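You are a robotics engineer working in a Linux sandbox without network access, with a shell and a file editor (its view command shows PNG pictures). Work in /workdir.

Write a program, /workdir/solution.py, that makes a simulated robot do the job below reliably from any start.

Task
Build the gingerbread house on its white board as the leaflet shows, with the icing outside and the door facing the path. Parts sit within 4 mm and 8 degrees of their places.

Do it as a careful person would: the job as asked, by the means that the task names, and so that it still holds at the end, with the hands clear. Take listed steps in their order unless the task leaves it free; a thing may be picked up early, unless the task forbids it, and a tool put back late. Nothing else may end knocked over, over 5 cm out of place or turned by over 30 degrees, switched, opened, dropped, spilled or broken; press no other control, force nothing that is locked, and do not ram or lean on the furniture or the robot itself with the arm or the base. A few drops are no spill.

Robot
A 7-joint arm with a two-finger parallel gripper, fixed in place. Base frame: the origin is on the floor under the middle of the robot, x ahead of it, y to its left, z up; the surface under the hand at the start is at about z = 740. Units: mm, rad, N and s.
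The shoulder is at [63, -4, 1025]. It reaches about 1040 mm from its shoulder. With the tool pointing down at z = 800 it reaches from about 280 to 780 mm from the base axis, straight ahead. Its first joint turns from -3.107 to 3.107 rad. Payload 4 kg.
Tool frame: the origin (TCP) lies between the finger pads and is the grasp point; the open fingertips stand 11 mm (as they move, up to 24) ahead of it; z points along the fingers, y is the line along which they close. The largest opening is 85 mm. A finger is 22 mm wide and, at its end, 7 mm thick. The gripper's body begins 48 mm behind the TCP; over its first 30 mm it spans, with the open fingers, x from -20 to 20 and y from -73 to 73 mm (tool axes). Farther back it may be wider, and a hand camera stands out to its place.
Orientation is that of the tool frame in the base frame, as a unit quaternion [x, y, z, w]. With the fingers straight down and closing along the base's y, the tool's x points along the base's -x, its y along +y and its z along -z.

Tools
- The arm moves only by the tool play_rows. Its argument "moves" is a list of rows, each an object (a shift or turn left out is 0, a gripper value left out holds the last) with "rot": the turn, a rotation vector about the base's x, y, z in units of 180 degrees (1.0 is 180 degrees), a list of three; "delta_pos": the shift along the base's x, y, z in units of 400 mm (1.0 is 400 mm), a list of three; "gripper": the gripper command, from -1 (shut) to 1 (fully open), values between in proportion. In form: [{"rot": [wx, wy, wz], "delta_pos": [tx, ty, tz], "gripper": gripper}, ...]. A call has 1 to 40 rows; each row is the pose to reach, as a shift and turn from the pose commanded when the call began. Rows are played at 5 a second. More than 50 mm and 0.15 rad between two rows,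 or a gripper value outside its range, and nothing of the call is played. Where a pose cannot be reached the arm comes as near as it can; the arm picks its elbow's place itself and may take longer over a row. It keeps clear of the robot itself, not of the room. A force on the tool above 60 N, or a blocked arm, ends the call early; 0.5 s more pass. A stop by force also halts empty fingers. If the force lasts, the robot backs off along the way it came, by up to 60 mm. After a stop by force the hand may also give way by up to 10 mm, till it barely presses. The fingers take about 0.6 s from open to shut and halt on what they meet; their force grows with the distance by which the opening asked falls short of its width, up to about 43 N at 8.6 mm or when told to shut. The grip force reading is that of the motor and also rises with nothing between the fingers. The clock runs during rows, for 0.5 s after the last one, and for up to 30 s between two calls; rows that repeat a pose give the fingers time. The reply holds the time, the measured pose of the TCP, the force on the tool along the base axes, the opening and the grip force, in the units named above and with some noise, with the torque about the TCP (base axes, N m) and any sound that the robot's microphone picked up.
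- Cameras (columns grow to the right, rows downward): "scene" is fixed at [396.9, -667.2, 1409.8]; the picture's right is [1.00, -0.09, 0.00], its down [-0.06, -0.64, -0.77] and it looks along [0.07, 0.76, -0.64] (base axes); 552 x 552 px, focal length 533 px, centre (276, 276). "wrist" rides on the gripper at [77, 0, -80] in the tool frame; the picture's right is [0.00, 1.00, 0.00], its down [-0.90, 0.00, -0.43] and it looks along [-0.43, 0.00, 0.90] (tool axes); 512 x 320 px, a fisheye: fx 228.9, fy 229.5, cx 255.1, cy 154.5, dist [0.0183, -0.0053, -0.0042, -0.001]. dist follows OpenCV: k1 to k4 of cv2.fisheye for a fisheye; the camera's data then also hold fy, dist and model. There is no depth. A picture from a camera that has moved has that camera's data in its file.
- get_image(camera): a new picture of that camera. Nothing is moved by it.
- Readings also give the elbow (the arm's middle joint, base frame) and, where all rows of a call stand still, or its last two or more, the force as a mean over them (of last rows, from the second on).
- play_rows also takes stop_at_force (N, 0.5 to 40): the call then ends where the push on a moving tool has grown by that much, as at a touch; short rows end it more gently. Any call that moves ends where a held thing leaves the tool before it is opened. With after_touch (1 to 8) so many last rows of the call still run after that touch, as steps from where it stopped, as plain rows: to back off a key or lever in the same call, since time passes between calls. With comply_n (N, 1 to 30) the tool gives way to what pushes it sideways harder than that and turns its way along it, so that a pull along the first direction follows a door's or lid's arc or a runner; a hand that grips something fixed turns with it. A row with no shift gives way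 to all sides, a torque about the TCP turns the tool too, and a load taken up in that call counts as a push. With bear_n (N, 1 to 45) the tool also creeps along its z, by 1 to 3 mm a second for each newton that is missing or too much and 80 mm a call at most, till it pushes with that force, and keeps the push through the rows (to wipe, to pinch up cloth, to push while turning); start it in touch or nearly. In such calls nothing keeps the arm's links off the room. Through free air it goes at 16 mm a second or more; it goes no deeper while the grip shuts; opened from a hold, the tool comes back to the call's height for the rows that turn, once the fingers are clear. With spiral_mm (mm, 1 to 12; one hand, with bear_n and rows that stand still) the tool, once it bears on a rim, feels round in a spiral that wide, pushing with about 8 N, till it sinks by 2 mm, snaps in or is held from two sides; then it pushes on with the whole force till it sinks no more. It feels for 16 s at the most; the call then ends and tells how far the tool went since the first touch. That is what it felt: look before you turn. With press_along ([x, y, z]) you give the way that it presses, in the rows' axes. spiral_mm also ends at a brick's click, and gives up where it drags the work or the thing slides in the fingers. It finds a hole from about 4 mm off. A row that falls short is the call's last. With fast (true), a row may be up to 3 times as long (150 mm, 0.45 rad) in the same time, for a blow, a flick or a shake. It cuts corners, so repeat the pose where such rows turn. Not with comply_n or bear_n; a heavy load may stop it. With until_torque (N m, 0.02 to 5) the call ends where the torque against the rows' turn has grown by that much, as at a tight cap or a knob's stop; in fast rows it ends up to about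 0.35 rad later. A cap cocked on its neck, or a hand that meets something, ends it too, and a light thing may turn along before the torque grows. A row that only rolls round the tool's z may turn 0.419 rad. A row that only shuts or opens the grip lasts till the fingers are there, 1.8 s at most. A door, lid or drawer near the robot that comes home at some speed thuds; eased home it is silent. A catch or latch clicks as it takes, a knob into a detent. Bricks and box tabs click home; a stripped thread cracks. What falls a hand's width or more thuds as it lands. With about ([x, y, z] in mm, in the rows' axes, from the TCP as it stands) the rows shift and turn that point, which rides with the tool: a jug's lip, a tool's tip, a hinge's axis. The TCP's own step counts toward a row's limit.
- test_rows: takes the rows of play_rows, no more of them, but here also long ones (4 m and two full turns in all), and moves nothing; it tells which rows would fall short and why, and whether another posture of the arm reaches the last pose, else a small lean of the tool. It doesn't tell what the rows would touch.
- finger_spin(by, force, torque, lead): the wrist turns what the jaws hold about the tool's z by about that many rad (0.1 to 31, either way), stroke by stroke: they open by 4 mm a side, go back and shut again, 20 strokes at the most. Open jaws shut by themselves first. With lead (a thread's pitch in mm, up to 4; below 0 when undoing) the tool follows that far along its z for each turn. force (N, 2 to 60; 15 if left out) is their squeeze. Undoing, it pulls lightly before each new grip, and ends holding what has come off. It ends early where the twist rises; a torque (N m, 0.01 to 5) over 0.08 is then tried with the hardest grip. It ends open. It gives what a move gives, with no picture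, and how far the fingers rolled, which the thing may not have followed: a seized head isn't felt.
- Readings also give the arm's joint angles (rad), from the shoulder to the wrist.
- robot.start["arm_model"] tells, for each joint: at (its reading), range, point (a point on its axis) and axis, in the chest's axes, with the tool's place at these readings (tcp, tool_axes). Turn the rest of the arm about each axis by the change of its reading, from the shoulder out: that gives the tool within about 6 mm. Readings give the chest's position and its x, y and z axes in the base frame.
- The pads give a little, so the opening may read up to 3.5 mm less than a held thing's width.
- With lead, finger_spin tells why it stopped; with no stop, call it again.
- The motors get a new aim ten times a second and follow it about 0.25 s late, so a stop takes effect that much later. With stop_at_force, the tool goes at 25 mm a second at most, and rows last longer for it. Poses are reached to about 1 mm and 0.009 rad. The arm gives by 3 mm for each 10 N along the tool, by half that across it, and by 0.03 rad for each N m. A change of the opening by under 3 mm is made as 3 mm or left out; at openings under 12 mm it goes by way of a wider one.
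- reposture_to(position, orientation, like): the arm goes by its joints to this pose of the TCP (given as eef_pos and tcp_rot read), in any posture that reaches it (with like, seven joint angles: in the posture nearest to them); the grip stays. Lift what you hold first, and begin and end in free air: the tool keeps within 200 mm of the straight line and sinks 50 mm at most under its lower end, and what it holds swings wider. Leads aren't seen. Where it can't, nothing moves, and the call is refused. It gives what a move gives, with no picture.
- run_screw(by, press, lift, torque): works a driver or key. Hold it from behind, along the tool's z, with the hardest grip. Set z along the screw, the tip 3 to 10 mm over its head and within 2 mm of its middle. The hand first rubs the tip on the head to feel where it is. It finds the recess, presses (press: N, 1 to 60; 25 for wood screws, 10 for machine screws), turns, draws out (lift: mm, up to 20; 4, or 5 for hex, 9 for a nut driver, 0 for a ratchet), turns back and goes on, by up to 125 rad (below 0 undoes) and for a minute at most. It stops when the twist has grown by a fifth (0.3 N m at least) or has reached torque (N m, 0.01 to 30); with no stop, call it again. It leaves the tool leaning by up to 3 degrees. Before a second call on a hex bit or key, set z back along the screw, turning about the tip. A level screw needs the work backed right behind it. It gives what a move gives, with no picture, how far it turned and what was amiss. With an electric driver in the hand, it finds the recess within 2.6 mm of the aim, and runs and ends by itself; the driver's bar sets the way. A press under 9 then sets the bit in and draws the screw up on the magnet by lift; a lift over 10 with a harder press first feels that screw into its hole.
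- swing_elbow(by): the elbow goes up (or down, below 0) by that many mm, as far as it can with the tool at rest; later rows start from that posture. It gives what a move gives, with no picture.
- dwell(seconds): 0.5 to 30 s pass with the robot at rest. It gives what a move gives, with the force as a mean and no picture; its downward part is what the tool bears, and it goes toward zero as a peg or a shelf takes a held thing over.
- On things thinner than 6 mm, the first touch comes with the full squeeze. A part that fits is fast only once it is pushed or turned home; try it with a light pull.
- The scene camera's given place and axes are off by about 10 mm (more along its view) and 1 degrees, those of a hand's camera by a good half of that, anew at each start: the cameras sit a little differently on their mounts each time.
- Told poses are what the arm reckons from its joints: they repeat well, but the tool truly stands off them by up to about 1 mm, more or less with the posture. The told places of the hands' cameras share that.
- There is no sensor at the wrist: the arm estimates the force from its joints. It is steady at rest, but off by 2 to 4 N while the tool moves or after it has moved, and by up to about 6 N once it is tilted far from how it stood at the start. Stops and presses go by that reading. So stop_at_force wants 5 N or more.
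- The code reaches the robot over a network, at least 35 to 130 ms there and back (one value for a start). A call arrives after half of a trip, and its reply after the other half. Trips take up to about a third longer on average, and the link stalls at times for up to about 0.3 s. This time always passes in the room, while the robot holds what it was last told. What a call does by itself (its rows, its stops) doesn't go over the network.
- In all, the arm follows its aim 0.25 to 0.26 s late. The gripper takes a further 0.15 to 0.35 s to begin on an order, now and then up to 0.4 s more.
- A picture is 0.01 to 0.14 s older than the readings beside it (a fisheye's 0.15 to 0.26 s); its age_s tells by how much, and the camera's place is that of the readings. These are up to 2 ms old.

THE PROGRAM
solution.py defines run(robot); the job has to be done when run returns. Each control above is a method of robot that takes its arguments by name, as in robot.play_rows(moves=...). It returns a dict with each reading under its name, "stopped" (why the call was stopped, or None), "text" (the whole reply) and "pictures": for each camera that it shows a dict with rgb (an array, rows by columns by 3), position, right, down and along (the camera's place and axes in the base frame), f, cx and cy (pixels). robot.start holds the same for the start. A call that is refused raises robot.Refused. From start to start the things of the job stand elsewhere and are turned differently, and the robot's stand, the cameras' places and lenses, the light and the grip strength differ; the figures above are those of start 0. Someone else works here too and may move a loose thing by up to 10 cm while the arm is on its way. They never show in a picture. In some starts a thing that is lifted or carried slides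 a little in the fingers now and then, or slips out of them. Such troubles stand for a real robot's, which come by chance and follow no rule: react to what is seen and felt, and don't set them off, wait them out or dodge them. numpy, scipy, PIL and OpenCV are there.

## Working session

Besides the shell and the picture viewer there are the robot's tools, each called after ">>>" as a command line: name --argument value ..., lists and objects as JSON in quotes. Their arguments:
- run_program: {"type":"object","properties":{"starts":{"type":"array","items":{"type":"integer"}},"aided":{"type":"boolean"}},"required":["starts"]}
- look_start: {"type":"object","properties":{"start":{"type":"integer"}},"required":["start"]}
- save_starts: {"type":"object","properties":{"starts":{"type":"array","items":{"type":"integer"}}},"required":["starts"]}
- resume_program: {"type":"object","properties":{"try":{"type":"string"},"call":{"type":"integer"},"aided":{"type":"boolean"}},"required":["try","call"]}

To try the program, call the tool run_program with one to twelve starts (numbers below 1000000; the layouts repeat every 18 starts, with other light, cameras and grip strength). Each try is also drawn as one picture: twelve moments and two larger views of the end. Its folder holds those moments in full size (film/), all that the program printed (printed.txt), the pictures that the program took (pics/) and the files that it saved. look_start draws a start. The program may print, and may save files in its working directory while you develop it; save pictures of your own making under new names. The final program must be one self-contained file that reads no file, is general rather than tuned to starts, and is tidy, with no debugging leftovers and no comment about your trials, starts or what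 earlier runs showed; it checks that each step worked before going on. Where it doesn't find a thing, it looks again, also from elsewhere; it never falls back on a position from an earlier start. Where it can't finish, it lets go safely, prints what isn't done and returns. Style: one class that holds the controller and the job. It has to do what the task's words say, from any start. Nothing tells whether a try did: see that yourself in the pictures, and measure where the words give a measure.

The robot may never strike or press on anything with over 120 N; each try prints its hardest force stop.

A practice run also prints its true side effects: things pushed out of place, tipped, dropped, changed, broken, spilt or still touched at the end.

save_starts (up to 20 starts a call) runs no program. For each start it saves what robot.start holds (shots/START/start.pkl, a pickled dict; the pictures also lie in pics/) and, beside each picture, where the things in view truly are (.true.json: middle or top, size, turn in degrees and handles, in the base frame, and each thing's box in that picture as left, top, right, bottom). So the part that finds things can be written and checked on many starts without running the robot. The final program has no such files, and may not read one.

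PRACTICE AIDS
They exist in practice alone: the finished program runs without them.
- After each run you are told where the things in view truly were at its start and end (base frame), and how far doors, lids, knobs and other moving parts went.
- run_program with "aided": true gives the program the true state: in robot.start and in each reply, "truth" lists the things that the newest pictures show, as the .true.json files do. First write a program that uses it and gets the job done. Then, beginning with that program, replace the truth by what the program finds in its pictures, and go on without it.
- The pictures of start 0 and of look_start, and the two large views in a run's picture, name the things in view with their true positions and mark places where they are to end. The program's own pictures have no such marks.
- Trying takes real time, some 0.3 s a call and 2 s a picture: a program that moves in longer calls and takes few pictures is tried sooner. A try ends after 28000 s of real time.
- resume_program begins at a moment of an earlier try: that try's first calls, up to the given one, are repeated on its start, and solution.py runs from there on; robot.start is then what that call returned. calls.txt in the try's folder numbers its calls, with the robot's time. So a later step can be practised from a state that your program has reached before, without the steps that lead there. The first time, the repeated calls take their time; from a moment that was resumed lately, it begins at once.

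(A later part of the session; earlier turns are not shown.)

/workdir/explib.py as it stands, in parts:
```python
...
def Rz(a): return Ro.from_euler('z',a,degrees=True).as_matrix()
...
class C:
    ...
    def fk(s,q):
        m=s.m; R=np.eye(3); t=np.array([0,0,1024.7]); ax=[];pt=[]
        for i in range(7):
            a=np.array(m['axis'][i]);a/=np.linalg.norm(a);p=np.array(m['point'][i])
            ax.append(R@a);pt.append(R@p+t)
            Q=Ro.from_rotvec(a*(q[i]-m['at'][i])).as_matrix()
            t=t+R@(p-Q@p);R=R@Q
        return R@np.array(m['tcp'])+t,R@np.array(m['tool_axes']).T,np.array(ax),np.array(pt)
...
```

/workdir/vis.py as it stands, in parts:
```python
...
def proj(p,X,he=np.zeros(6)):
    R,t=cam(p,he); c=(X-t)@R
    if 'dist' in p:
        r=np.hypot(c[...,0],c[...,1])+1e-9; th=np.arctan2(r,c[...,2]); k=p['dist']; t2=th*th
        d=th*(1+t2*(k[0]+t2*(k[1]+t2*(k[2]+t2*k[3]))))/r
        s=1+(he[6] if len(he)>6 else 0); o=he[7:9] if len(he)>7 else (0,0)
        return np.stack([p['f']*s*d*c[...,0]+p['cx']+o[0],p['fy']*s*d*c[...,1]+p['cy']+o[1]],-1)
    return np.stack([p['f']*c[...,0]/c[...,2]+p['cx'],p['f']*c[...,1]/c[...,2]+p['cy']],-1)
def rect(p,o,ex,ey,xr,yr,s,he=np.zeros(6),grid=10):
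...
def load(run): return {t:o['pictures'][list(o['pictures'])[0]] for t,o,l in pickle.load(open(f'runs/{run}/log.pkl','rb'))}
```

View /workdir/v/a.png

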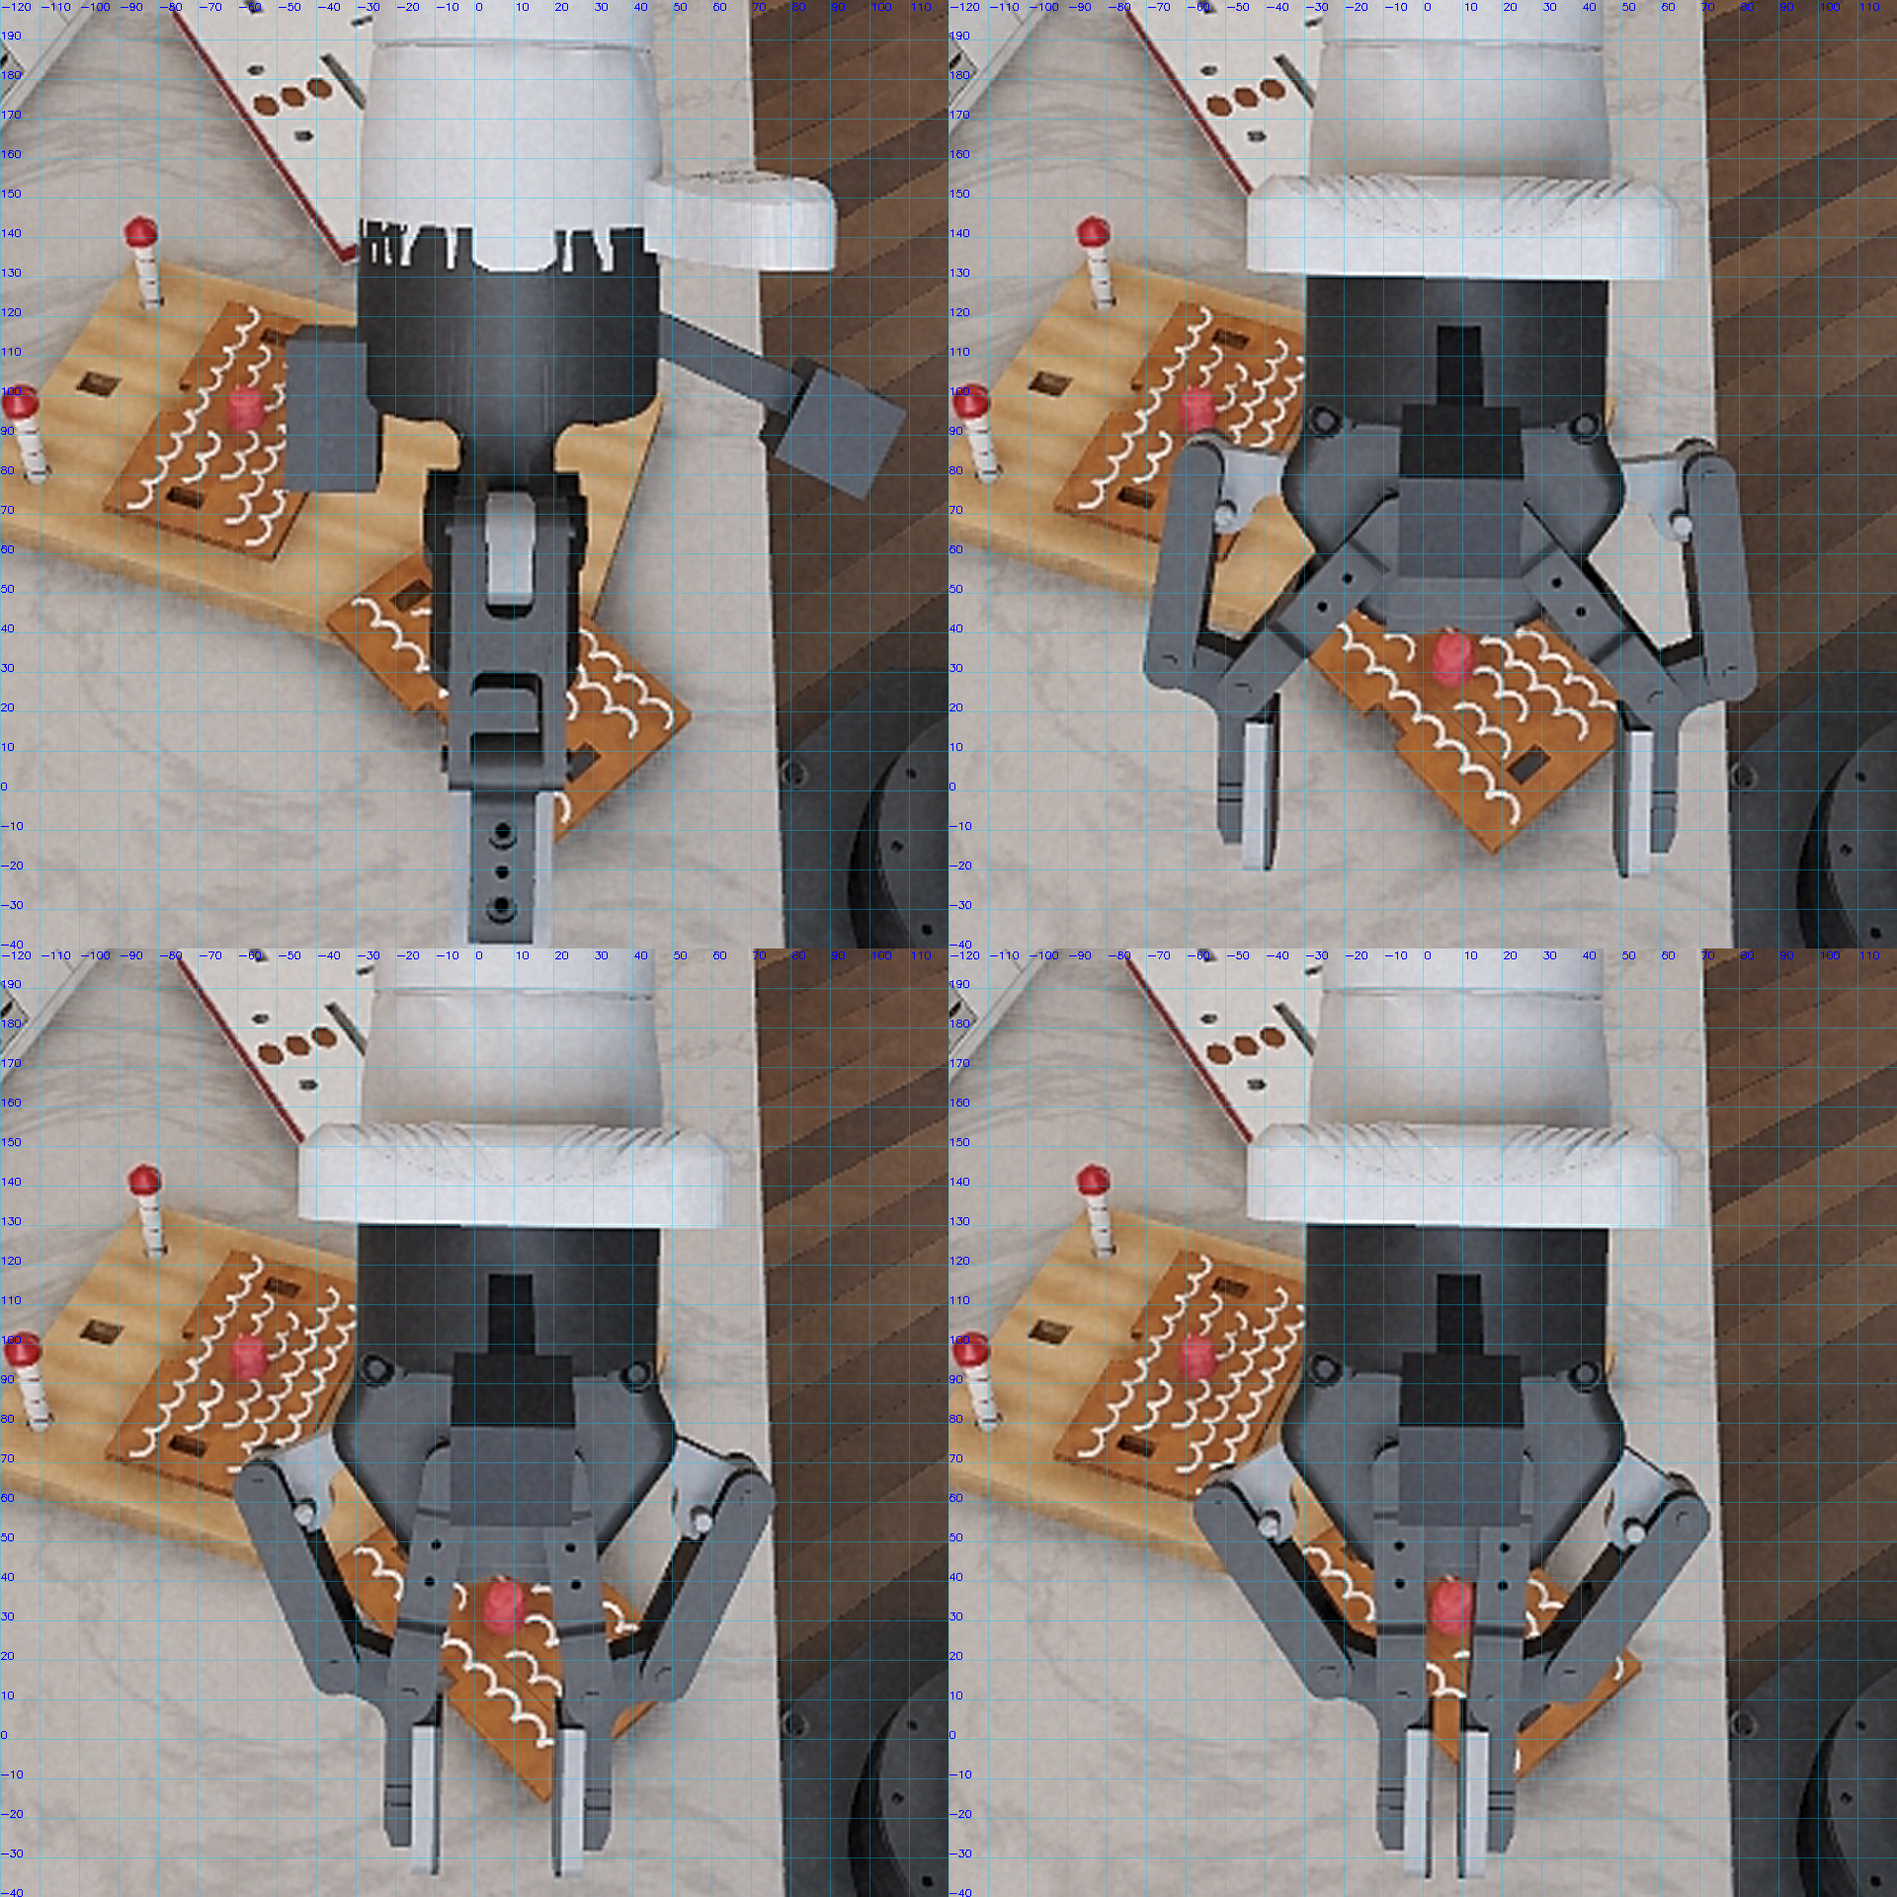

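View /workdir/v/b.png

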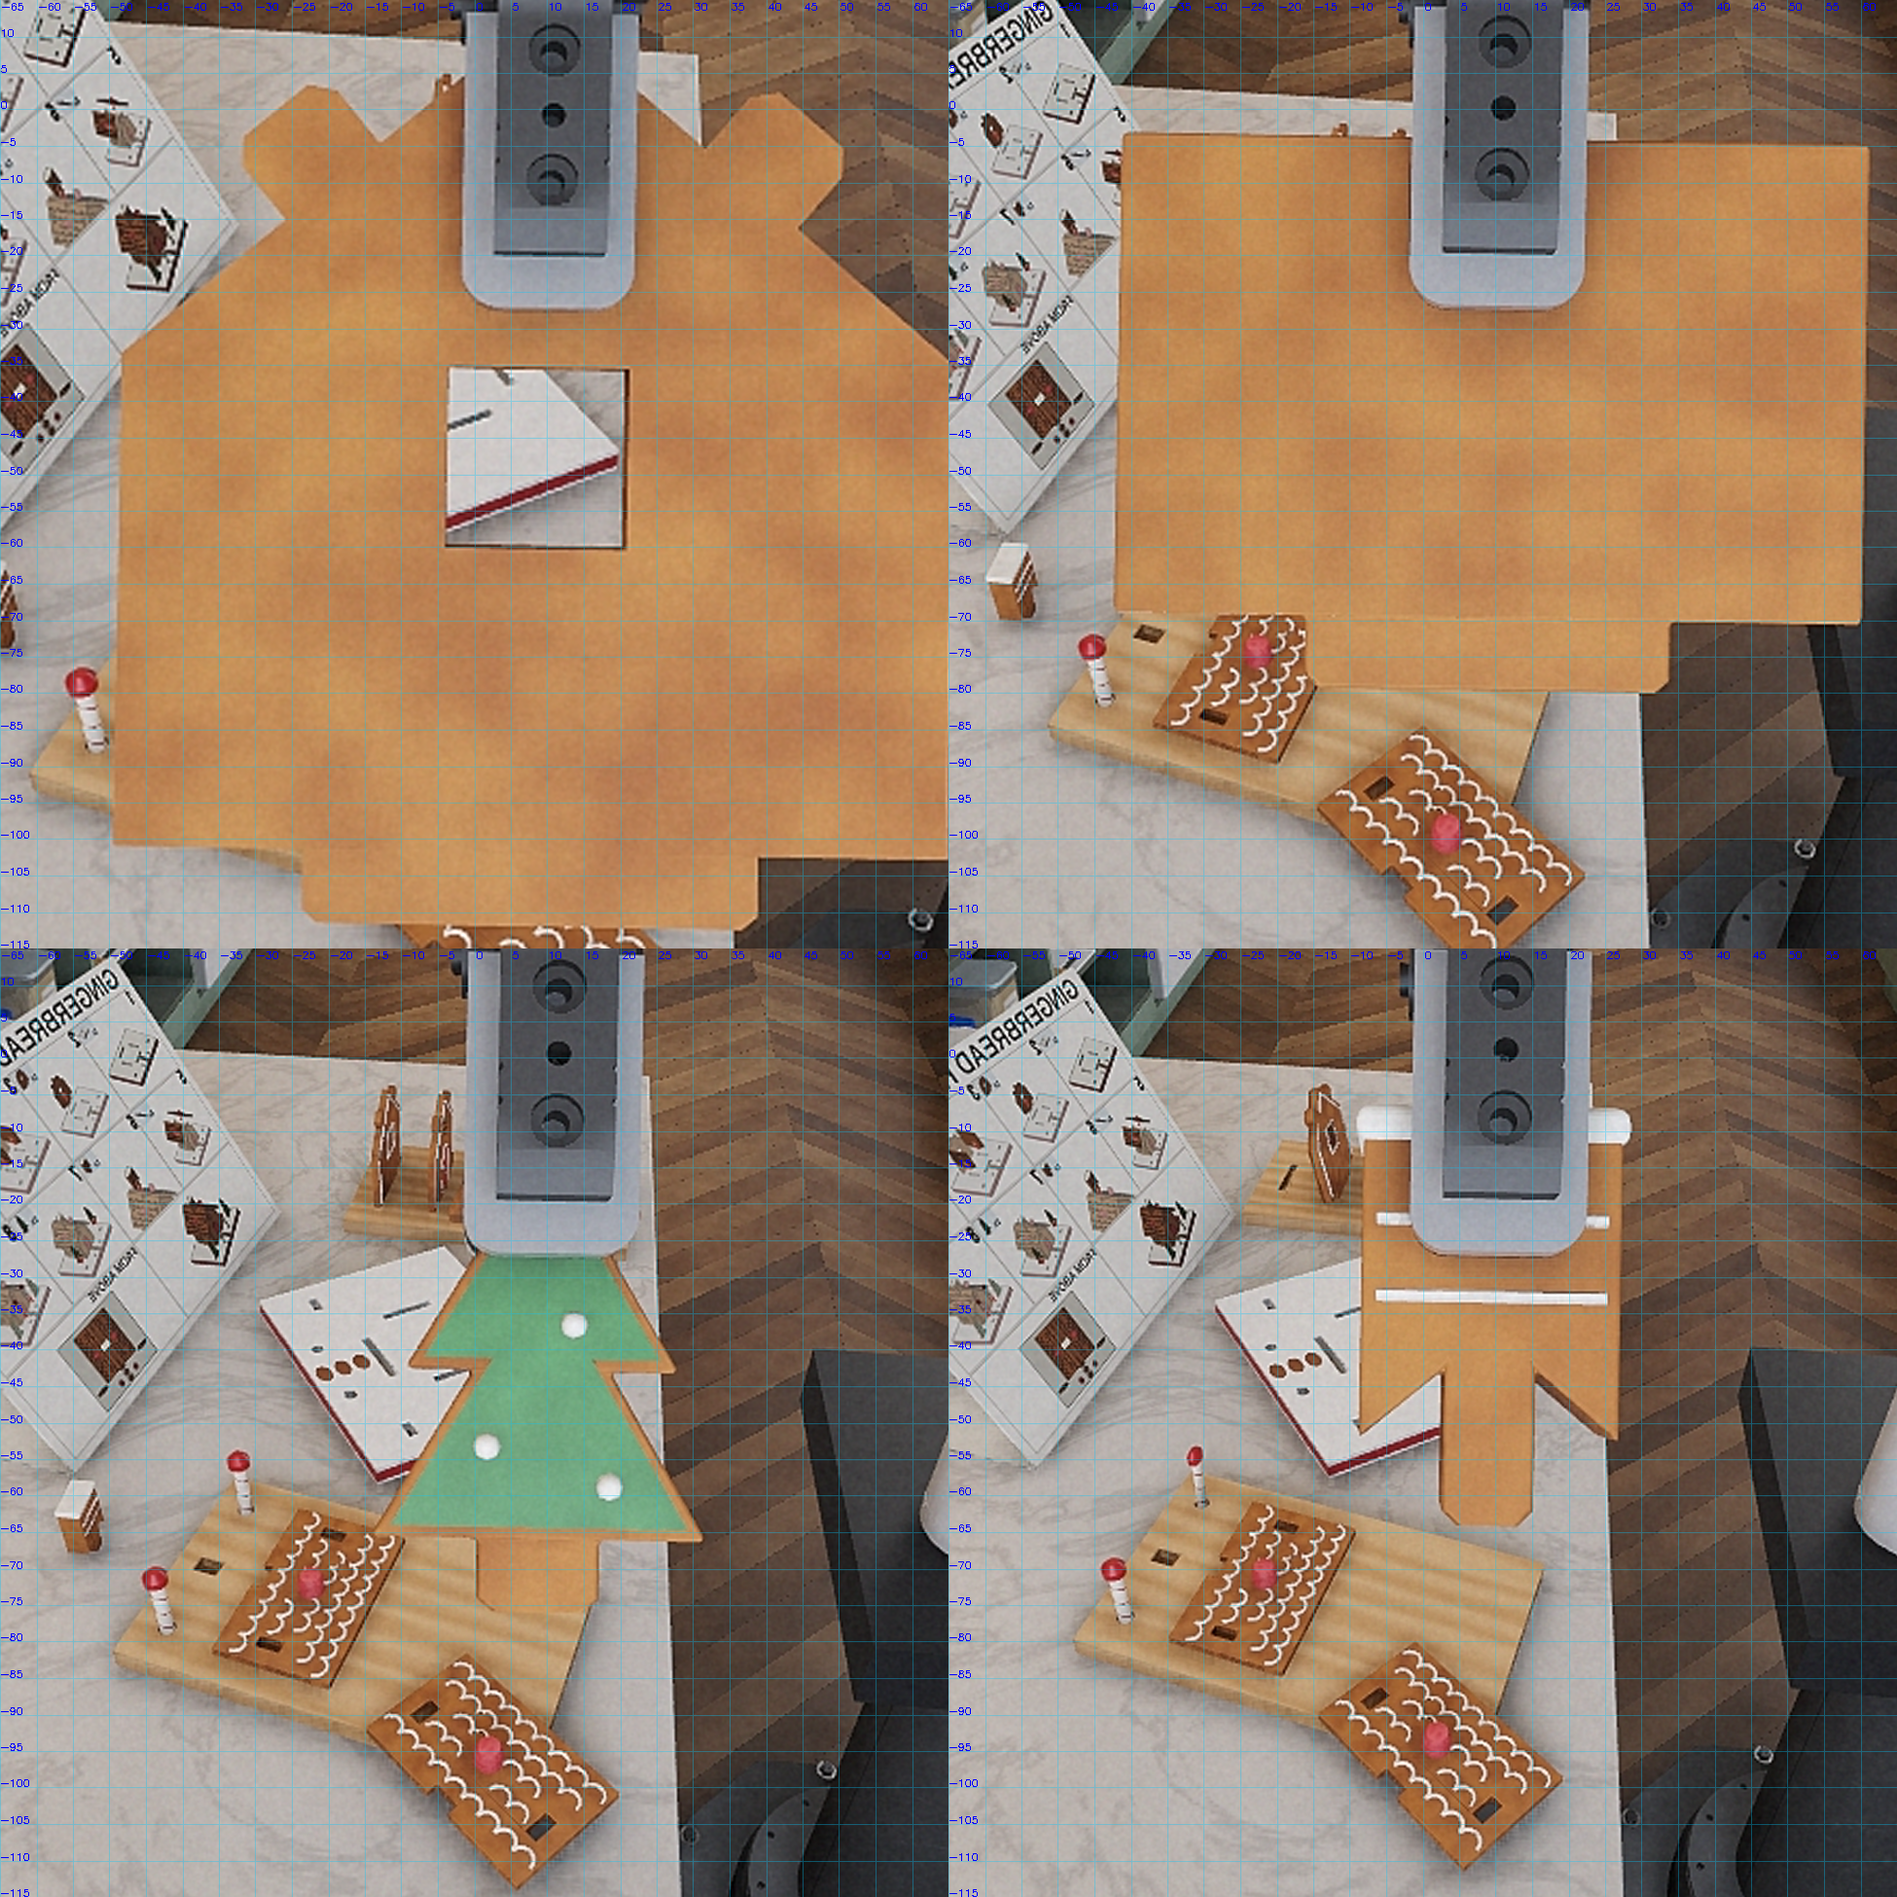

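```bash
cd /workdir; cat > m2.py <<'EOF'
from vis import *
L=load('004_start14'); he=np.load('he14.npy')
ims=[]
for k,c,y in [('R0a',(581.5,-307),-78),('R1a',(443.5,-339),-166)]:
    Q=Rz(y); ims.append(rect(L[k],np.array([*c,762.]),Q[:,0],Q[:,1],(-80,80),(-52,52),10,he,grid=5))
cv2.imwrite('v/a.png',np.vstack(ims))
L={t:(list(o['pictures'].values())[0],l) for r in ('005','006') for t,o,l in pickle.load(open(f'runs/{r}_start0/log.pkl','rb'))}
ims=[]
for k,ax,off in [('window gable s3',0,3.5),('door gable s3',0,3.5),('wall s3',0,3.5),('peppermint stick s1',0,0)]:
    p,l=L[k];R=Ro.from_quat(l['tcp_rot']).as_matrix()
    ims.append(rect(p,np.array(l['eef_pos'])+off*R[:,1],R[:,ax],-R[:,2],(-75,55),(-115,15),7.5,np.array([10,-3.5,7,0,0,0]),grid=5))
cv2.imwrite('v/b.png',np.vstack([np.hstack(ims[:2]),np.hstack(ims[2:])]))
EOF
python3 m2.py
```

```text
(no output)
```

View /workdir/v/a.png

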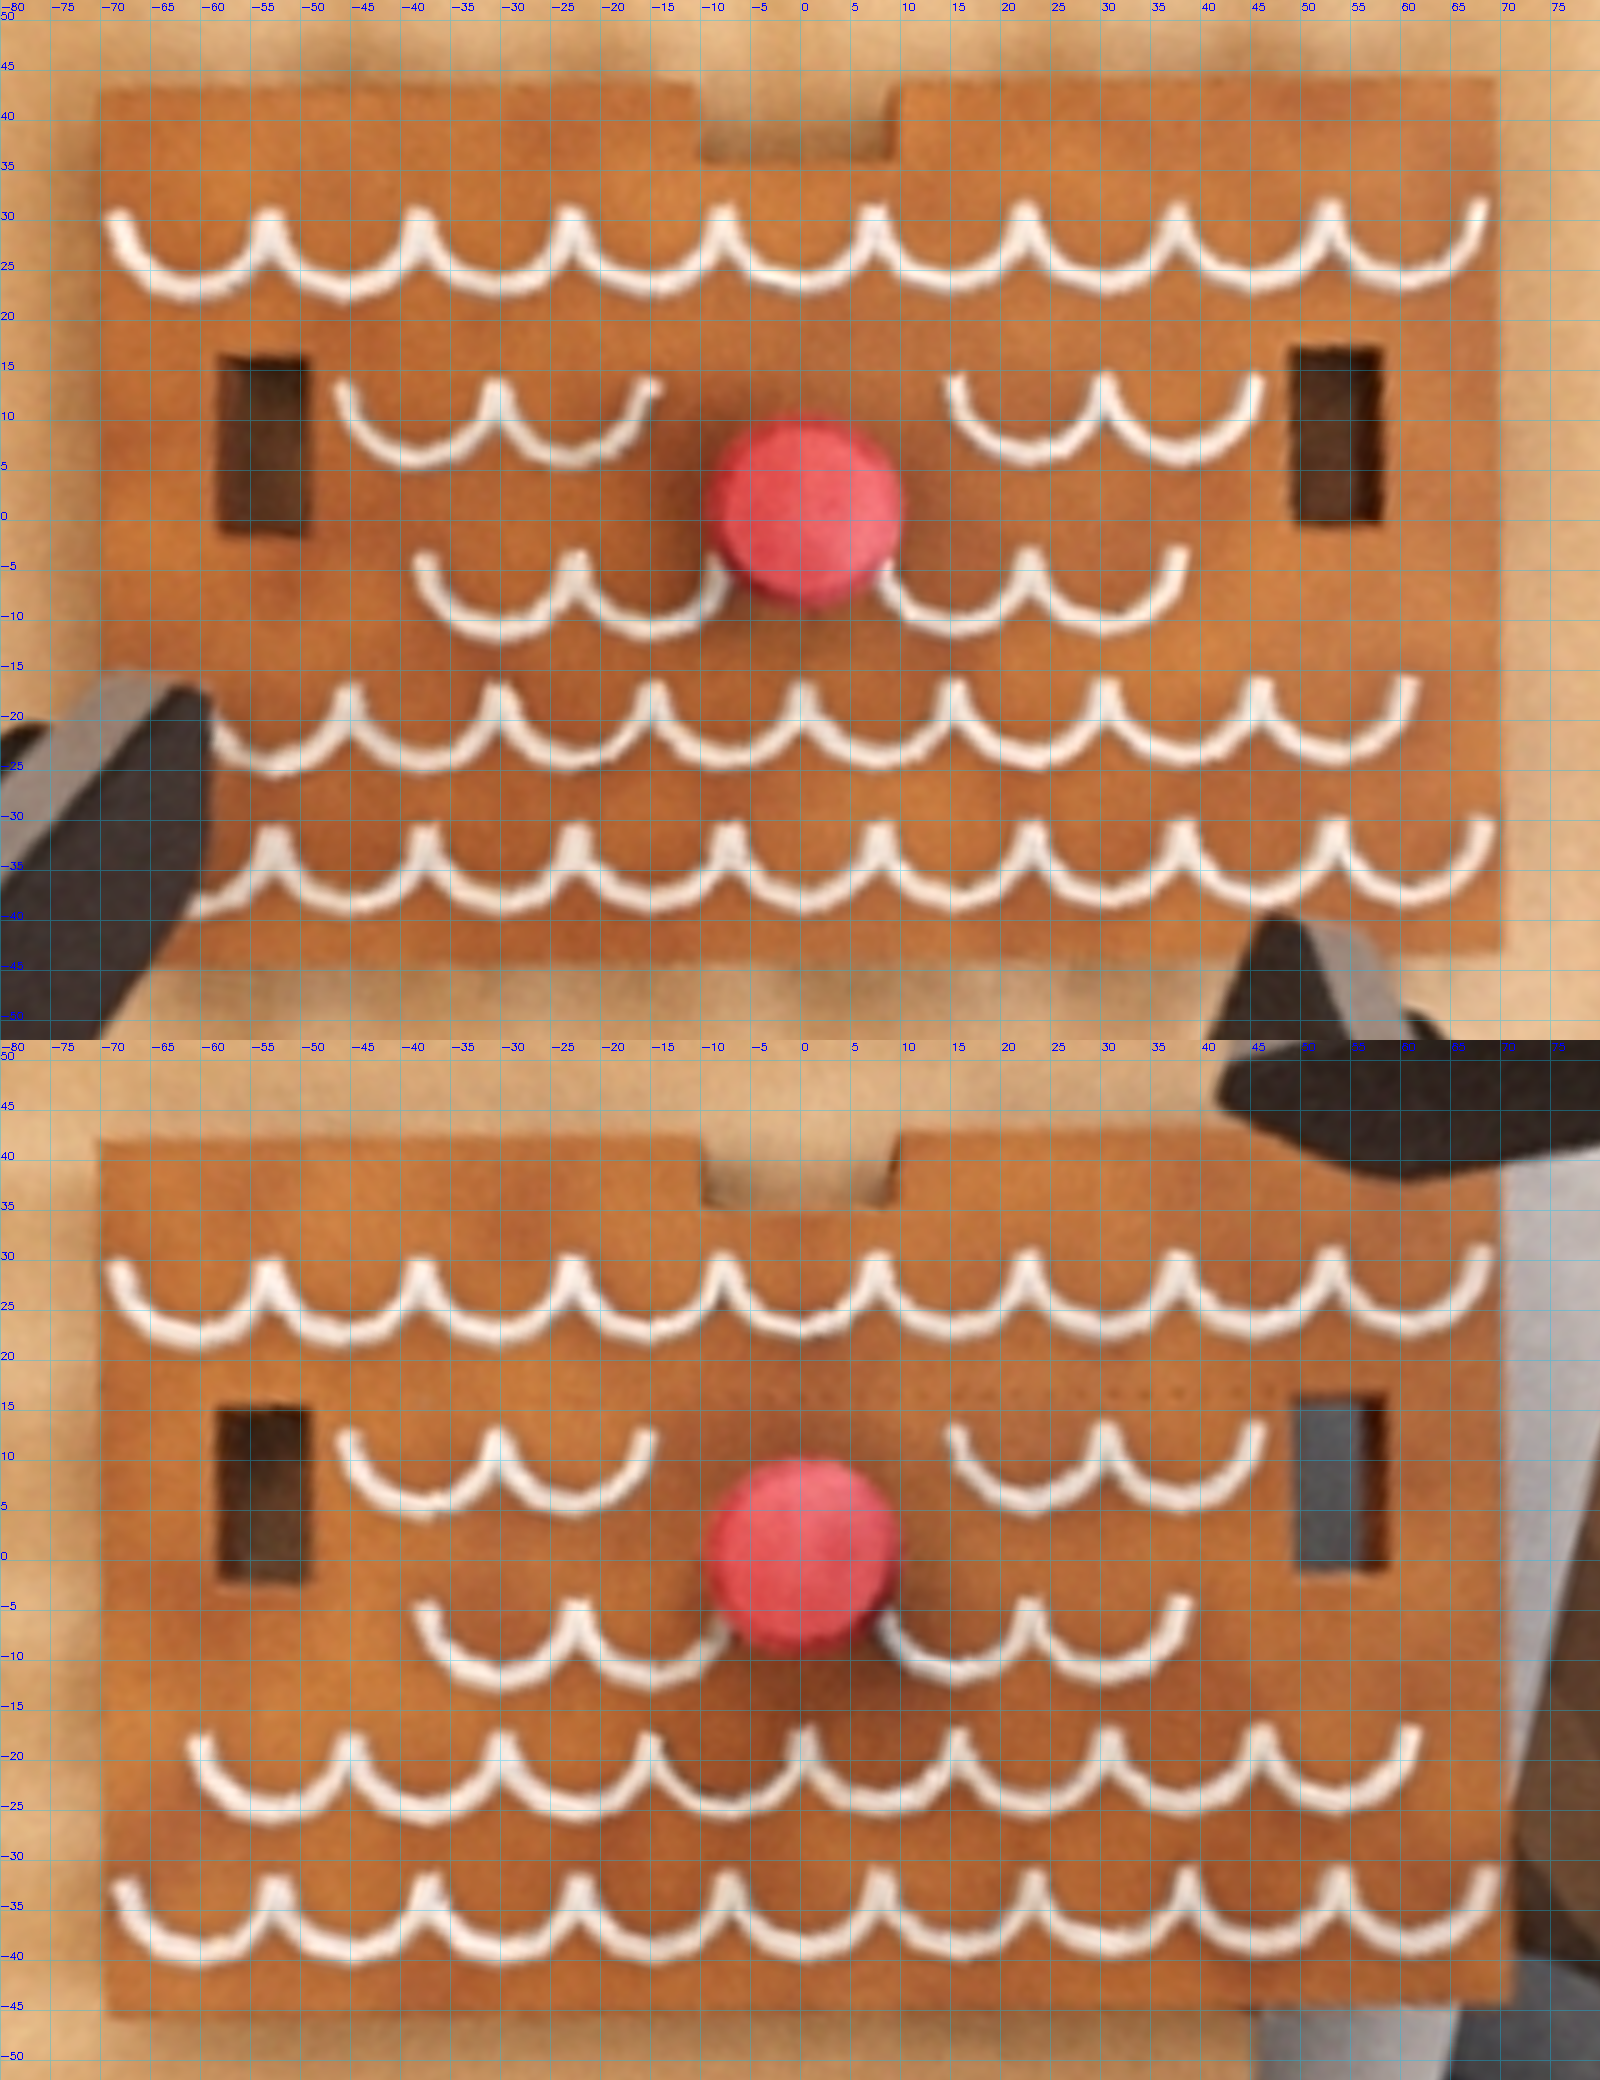

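View /workdir/v/b.png

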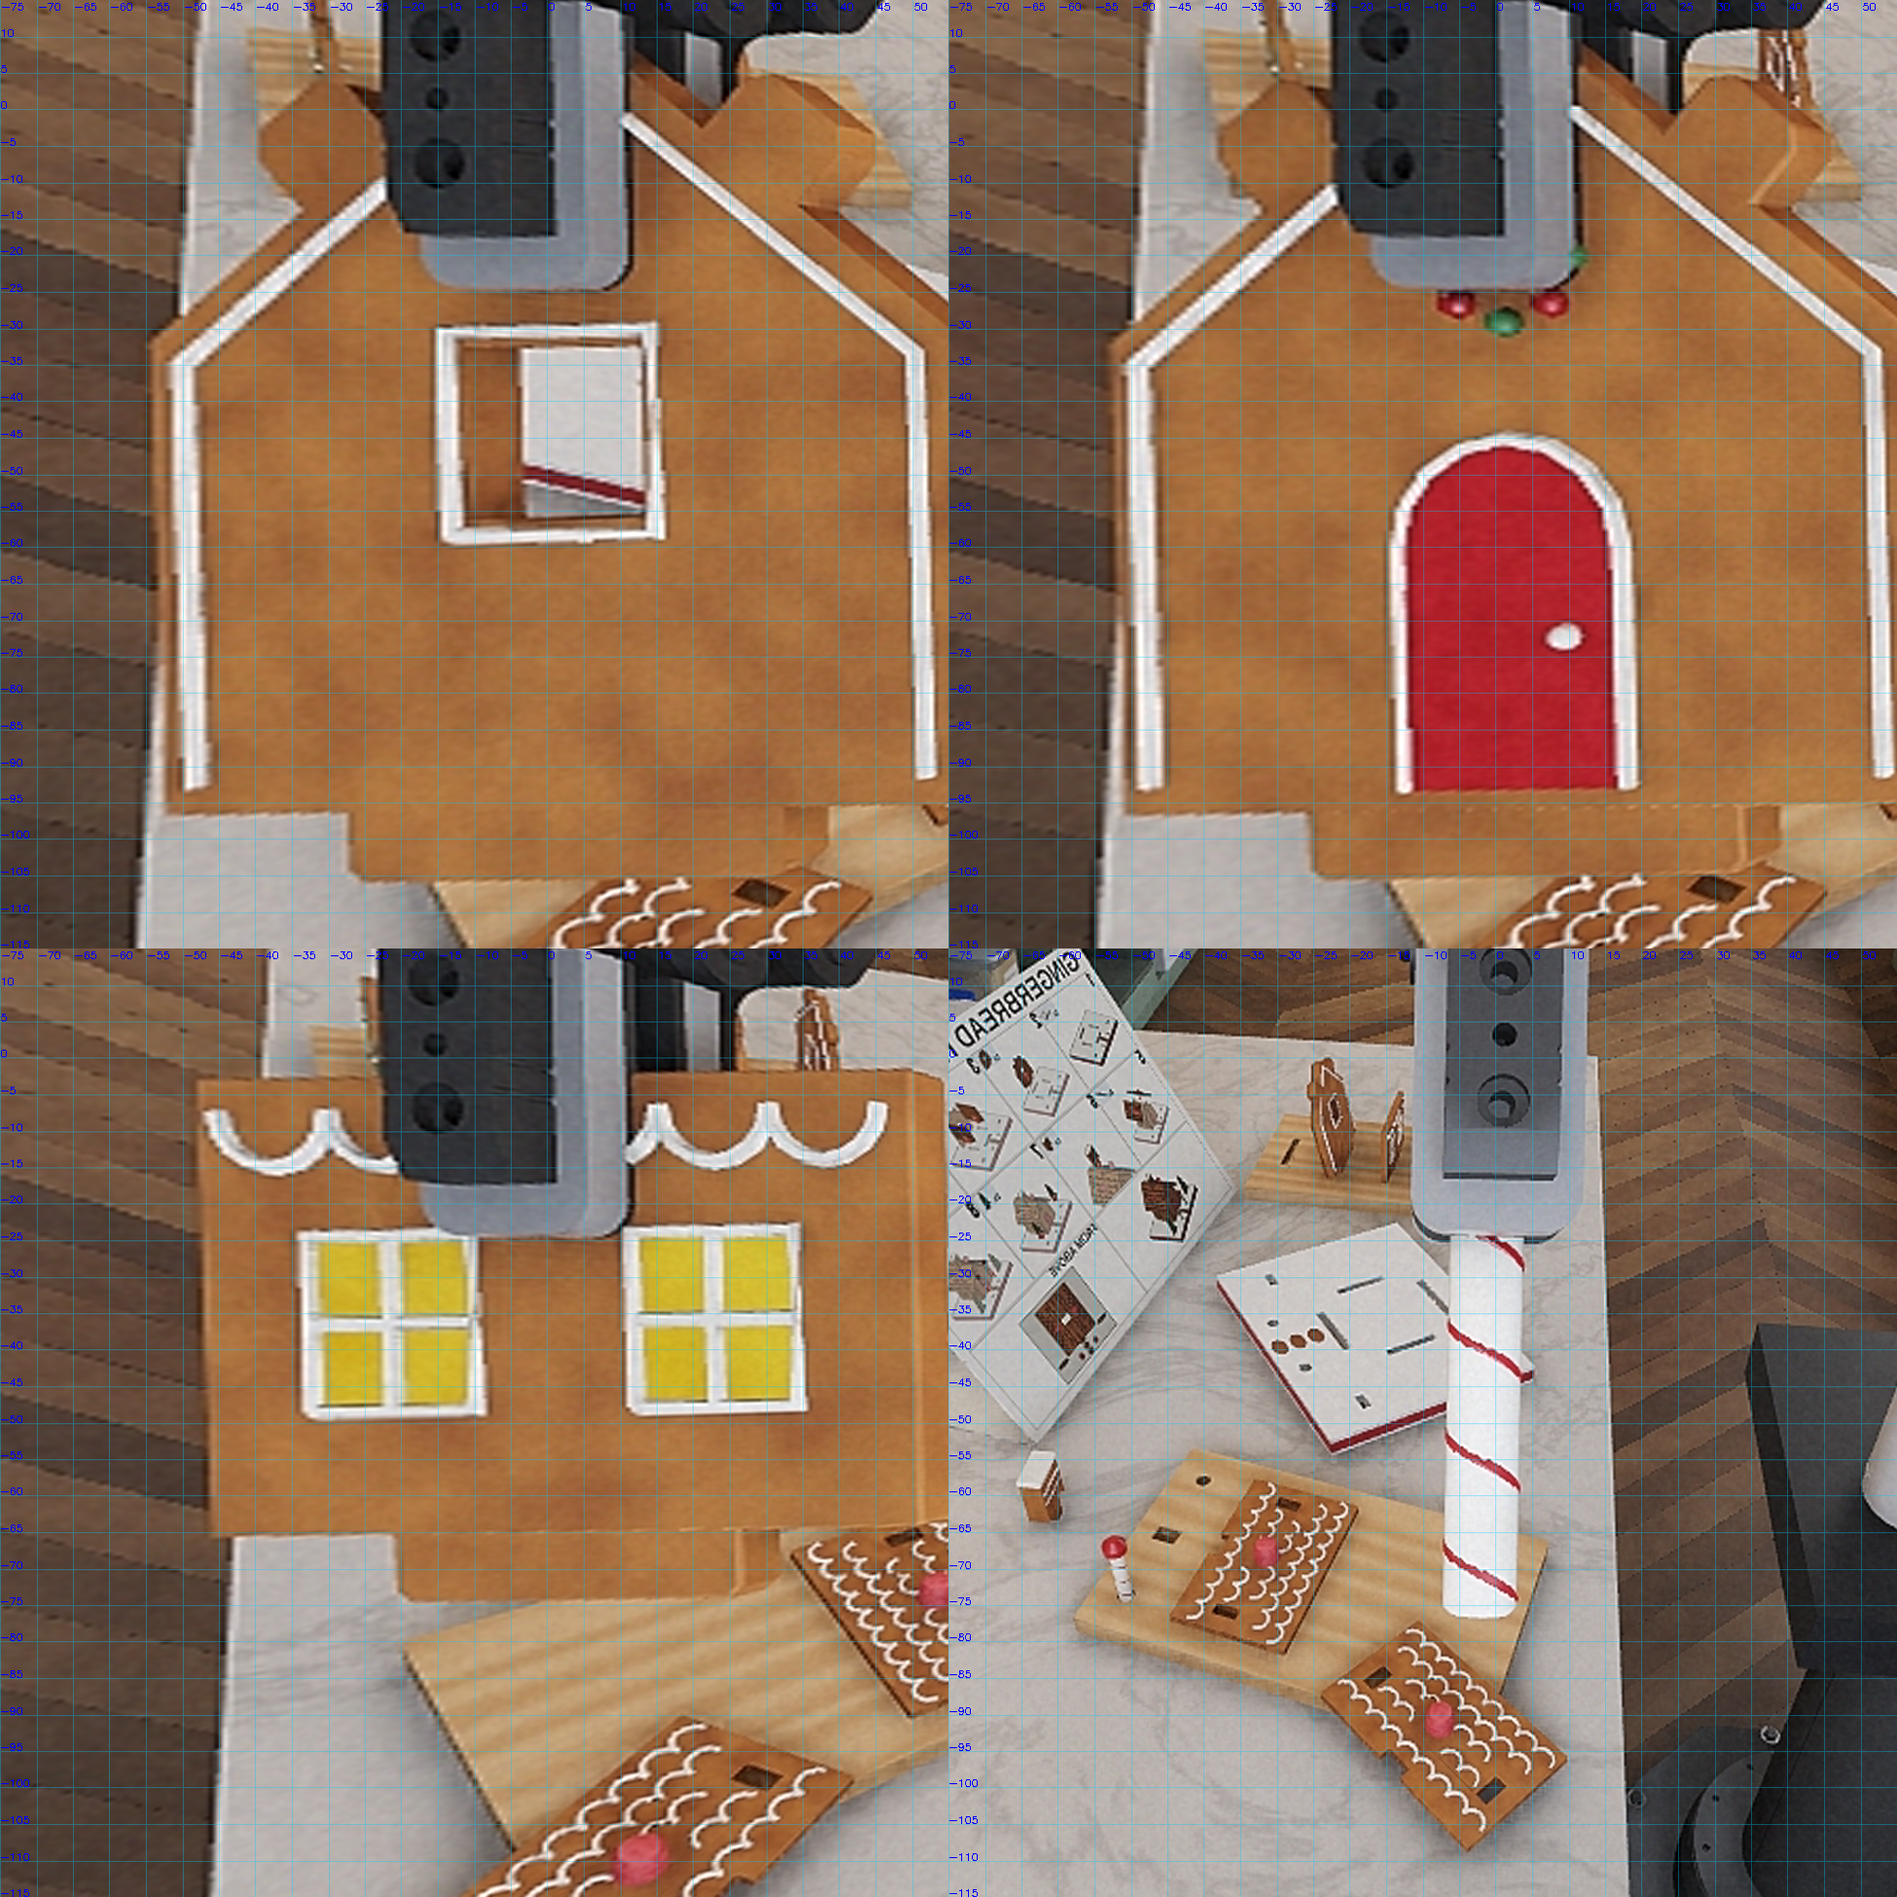

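```bash
cd /workdir; cat explib.py > solution.py; cat >> solution.py <<'EOF'
def run(robot):
    c=C(robot)
    q=np.array([-0.35,0.75,-0.5,1.3,0.6,0.6,-1.5])
    p,R,_,_=c.fk(q)
    print(c.last['joint angles'],p)
    o=robot.reposture_to(position=list(p),orientation=list(Ro.from_matrix(R).as_quat()),like=list(q))
    print(o['text'])
    pickle.dump((robot.start,o),open('log.pkl','wb'))
EOF
```

```text
(no output)
```

>>> run_program --starts '[0]'

```text
start 0: the program ran to its end; ended at 12 s after 1 calls; force stops 0; side effects: none; picture: runs/008_start0/film.png
truly, at the start (base frame, mm): slotted house board middle [532.0, 155.0, 750.0], turned 55.0 degrees; gingerbread window gable middle [602.0, 445.0, 807.0], turned -86.0 degrees; gingerbread door gable middle [542.0, 442.0, 807.0], turned -86.0 degrees; gingerbread wall middle [482.0, 438.0, 783.0], turned -86.0 degrees; gingerbread roof middle [564.0, -139.0, 768.0], turned -77.0 degrees; gingerbread fir tree middle [360.0, 472.0, 784.0], turned -86.0 degrees; peppermint stick middle [634.0, -62.0, 781.0], turned -77.0 degrees; gingerbread wall middle [422.0, 434.0, 783.0], turned -86.0 degrees; gingerbread roof middle [426.0, -261.0, 768.0], turned -138.0 degrees; gingerbread fir tree middle [365.0, 388.0, 784.0], turned -86.0 degrees; peppermint stick middle [661.0, -179.0, 781.0], turned -77.0 degrees; gingerbread chimney middle [749.0, -99.0, 767.0], turned -90.0 degrees; wall rack middle [482.0, 438.0, 748.0], turned -86.0 degrees
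truly, at the end (base frame, mm): slotted house board middle [532.0, 155.0, 750.0], turned 55.0 degrees; gingerbread window gable middle [602.0, 445.0, 807.0], turned -86.0 degrees; gingerbread door gable middle [542.0, 442.0, 807.0], turned -86.0 degrees; gingerbread wall middle [482.0, 438.0, 783.0], turned -86.0 degrees; gingerbread roof middle [564.0, -139.0, 768.0], turned -77.0 degrees; gingerbread fir tree middle [360.0, 472.0, 784.0], turned -86.0 degrees; peppermint stick middle [634.0, -62.0, 781.0], turned -77.0 degrees; gingerbread wall middle [422.0, 434.0, 783.0], turned -86.0 degrees; gingerbread roof middle [426.0, -261.0, 768.0], turned -138.0 degrees; gingerbread fir tree middle [365.0, 388.0, 784.0], turned -86.0 degrees; peppermint stick middle [661.0, -179.0, 781.0], turned -77.0 degrees; gingerbread chimney middle [749.0, -99.0, 767.0], turned -90.0 degrees; leaflet middle [843.0, 197.0, 873.0], turned -80.0 degrees; roof rack middle [525.0, -148.0, 748.0], turned -77.0 degrees
[0.639, 0.405, -0.145, 1.525, 0.061, 1.216, 2.349] [787.44825968 -57.92311684 962.77250621]
clock: 11.7
eef_pos: [787.8, -58.2, 963.0]
tcp_rot: [0.797, -0.526, 0.257, -0.149]
force: [-1.9, 1.5, -0.8]
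ft_torque: [-0.06, -0.2, -0.21]
finger_gap: 85.0
gripper_force: 0.1
joint angles: [-0.325, 0.74, -0.445, 1.295, 0.524, 0.59, -1.442]
elbow: [325.0, -94.9, 1337.1]
chest position: [0.0, -0.1, 1024.7]
chest axes: [[1.0, 0.0, 0.0], [0.0, 1.0, 0.0], [0.0, 0.0, 1.0]]
```

```bash
cd /workdir; ls runs/008_start0/film; cat > m3.py <<'EOF'
from vis import *
import explib,glob
st,o=pickle.load(open('runs/008_start0/log.pkl','rb'))
class R_: start=st
c=explib.C(R_)
q0=np.array(st['joint angles']);q1=np.array(o['joint angles'])
P=np.array([c.fk(q0+(q1-q0)*t)[0]+c.fk(q0+(q1-q0)*t)[1][:,2]*11 for t in np.linspace(0,1,40)])
print(P[::5].round())
p=st['pictures']['scene']
uv=proj(p,P,np.array([10,-3.5,7,0,0,0]))
ims=[]
for f in sorted(glob.glob('runs/008_start0/film/*.png'))+sorted(glob.glob('runs/008_start0/film/*.jpg')):
    im=cv2.imread(f)
    if im.shape[:2]!=(552,552): print(f,im.shape); continue
    for u in uv: cv2.circle(im,(int(u[0]),int(u[1])),1,(0,255,0),-1)
    ims.append(im[:400,100:])
ims=ims[:12]
while len(ims)%4: ims.append(ims[0]*0)
cv2.imwrite('v/a.png',np.vstack([np.hstack(ims[i:i+4]) for i in range(0,len(ims),4)]))
EOF
python3 m3.py
```

```text
00_0s.png
01_0s.png
02_0s.png
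03_12s.png
04_12s.png
05_12s.png
06_12s.png
07_12s.png
08_12s.png
09_12s.png
10_12s.png
11_12s.png
[[398. 309. 982.]
 [462. 288. 973.]
 [525. 259. 966.]
 [585. 222. 960.]
 [640. 177. 955.]
 [690. 124. 953.]
 [734.  65. 952.]
 [771.  -2. 953.]]
runs/008_start0/film/00_0s.png (400, 640, 3)
runs/008_start0/film/01_0s.png (400, 640, 3)
runs/008_start0/film/02_0s.png (400, 640, 3)
runs/008_start0/film/03_12s.png (400, 640, 3)
runs/008_start0/film/04_12s.png (400, 640, 3)
runs/008_start0/film/05_12s.png (400, 640, 3)
runs/008_start0/film/06_12s.png (400, 640, 3)
runs/008_start0/film/07_12s.png (400, 640, 3)
runs/008_start0/film/08_12s.png (400, 640, 3)
runs/008_start0/film/09_12s.png (400, 640, 3)
runs/008_start0/film/10_12s.png (400, 640, 3)
runs/008_start0/film/11_12s.png (400, 640, 3)Traceback (most recent call last):
  File "/workdir/m3.py", line 19, in <module>
    cv2.imwrite('v/a.png',np.vstack([np.hstack(ims[i:i+4]) for i in range(0,len(ims),4)]))
                          ~~~~~~~~~^^^^^^^^^^^^^^^^^^^^^^^^^^^^^^^^^^^^^^^^^^^^^^^^^^^^^^
    return _nx.concatenate(arrs, 0, dtype=dtype, casting=casting)
           ~~~~~~~~~~~~~~~^^^^^^^^^^^^^^^^^^^^^^^^^^^^^^^^^^^^^^^
ValueError: need at least one array to concatenate
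```

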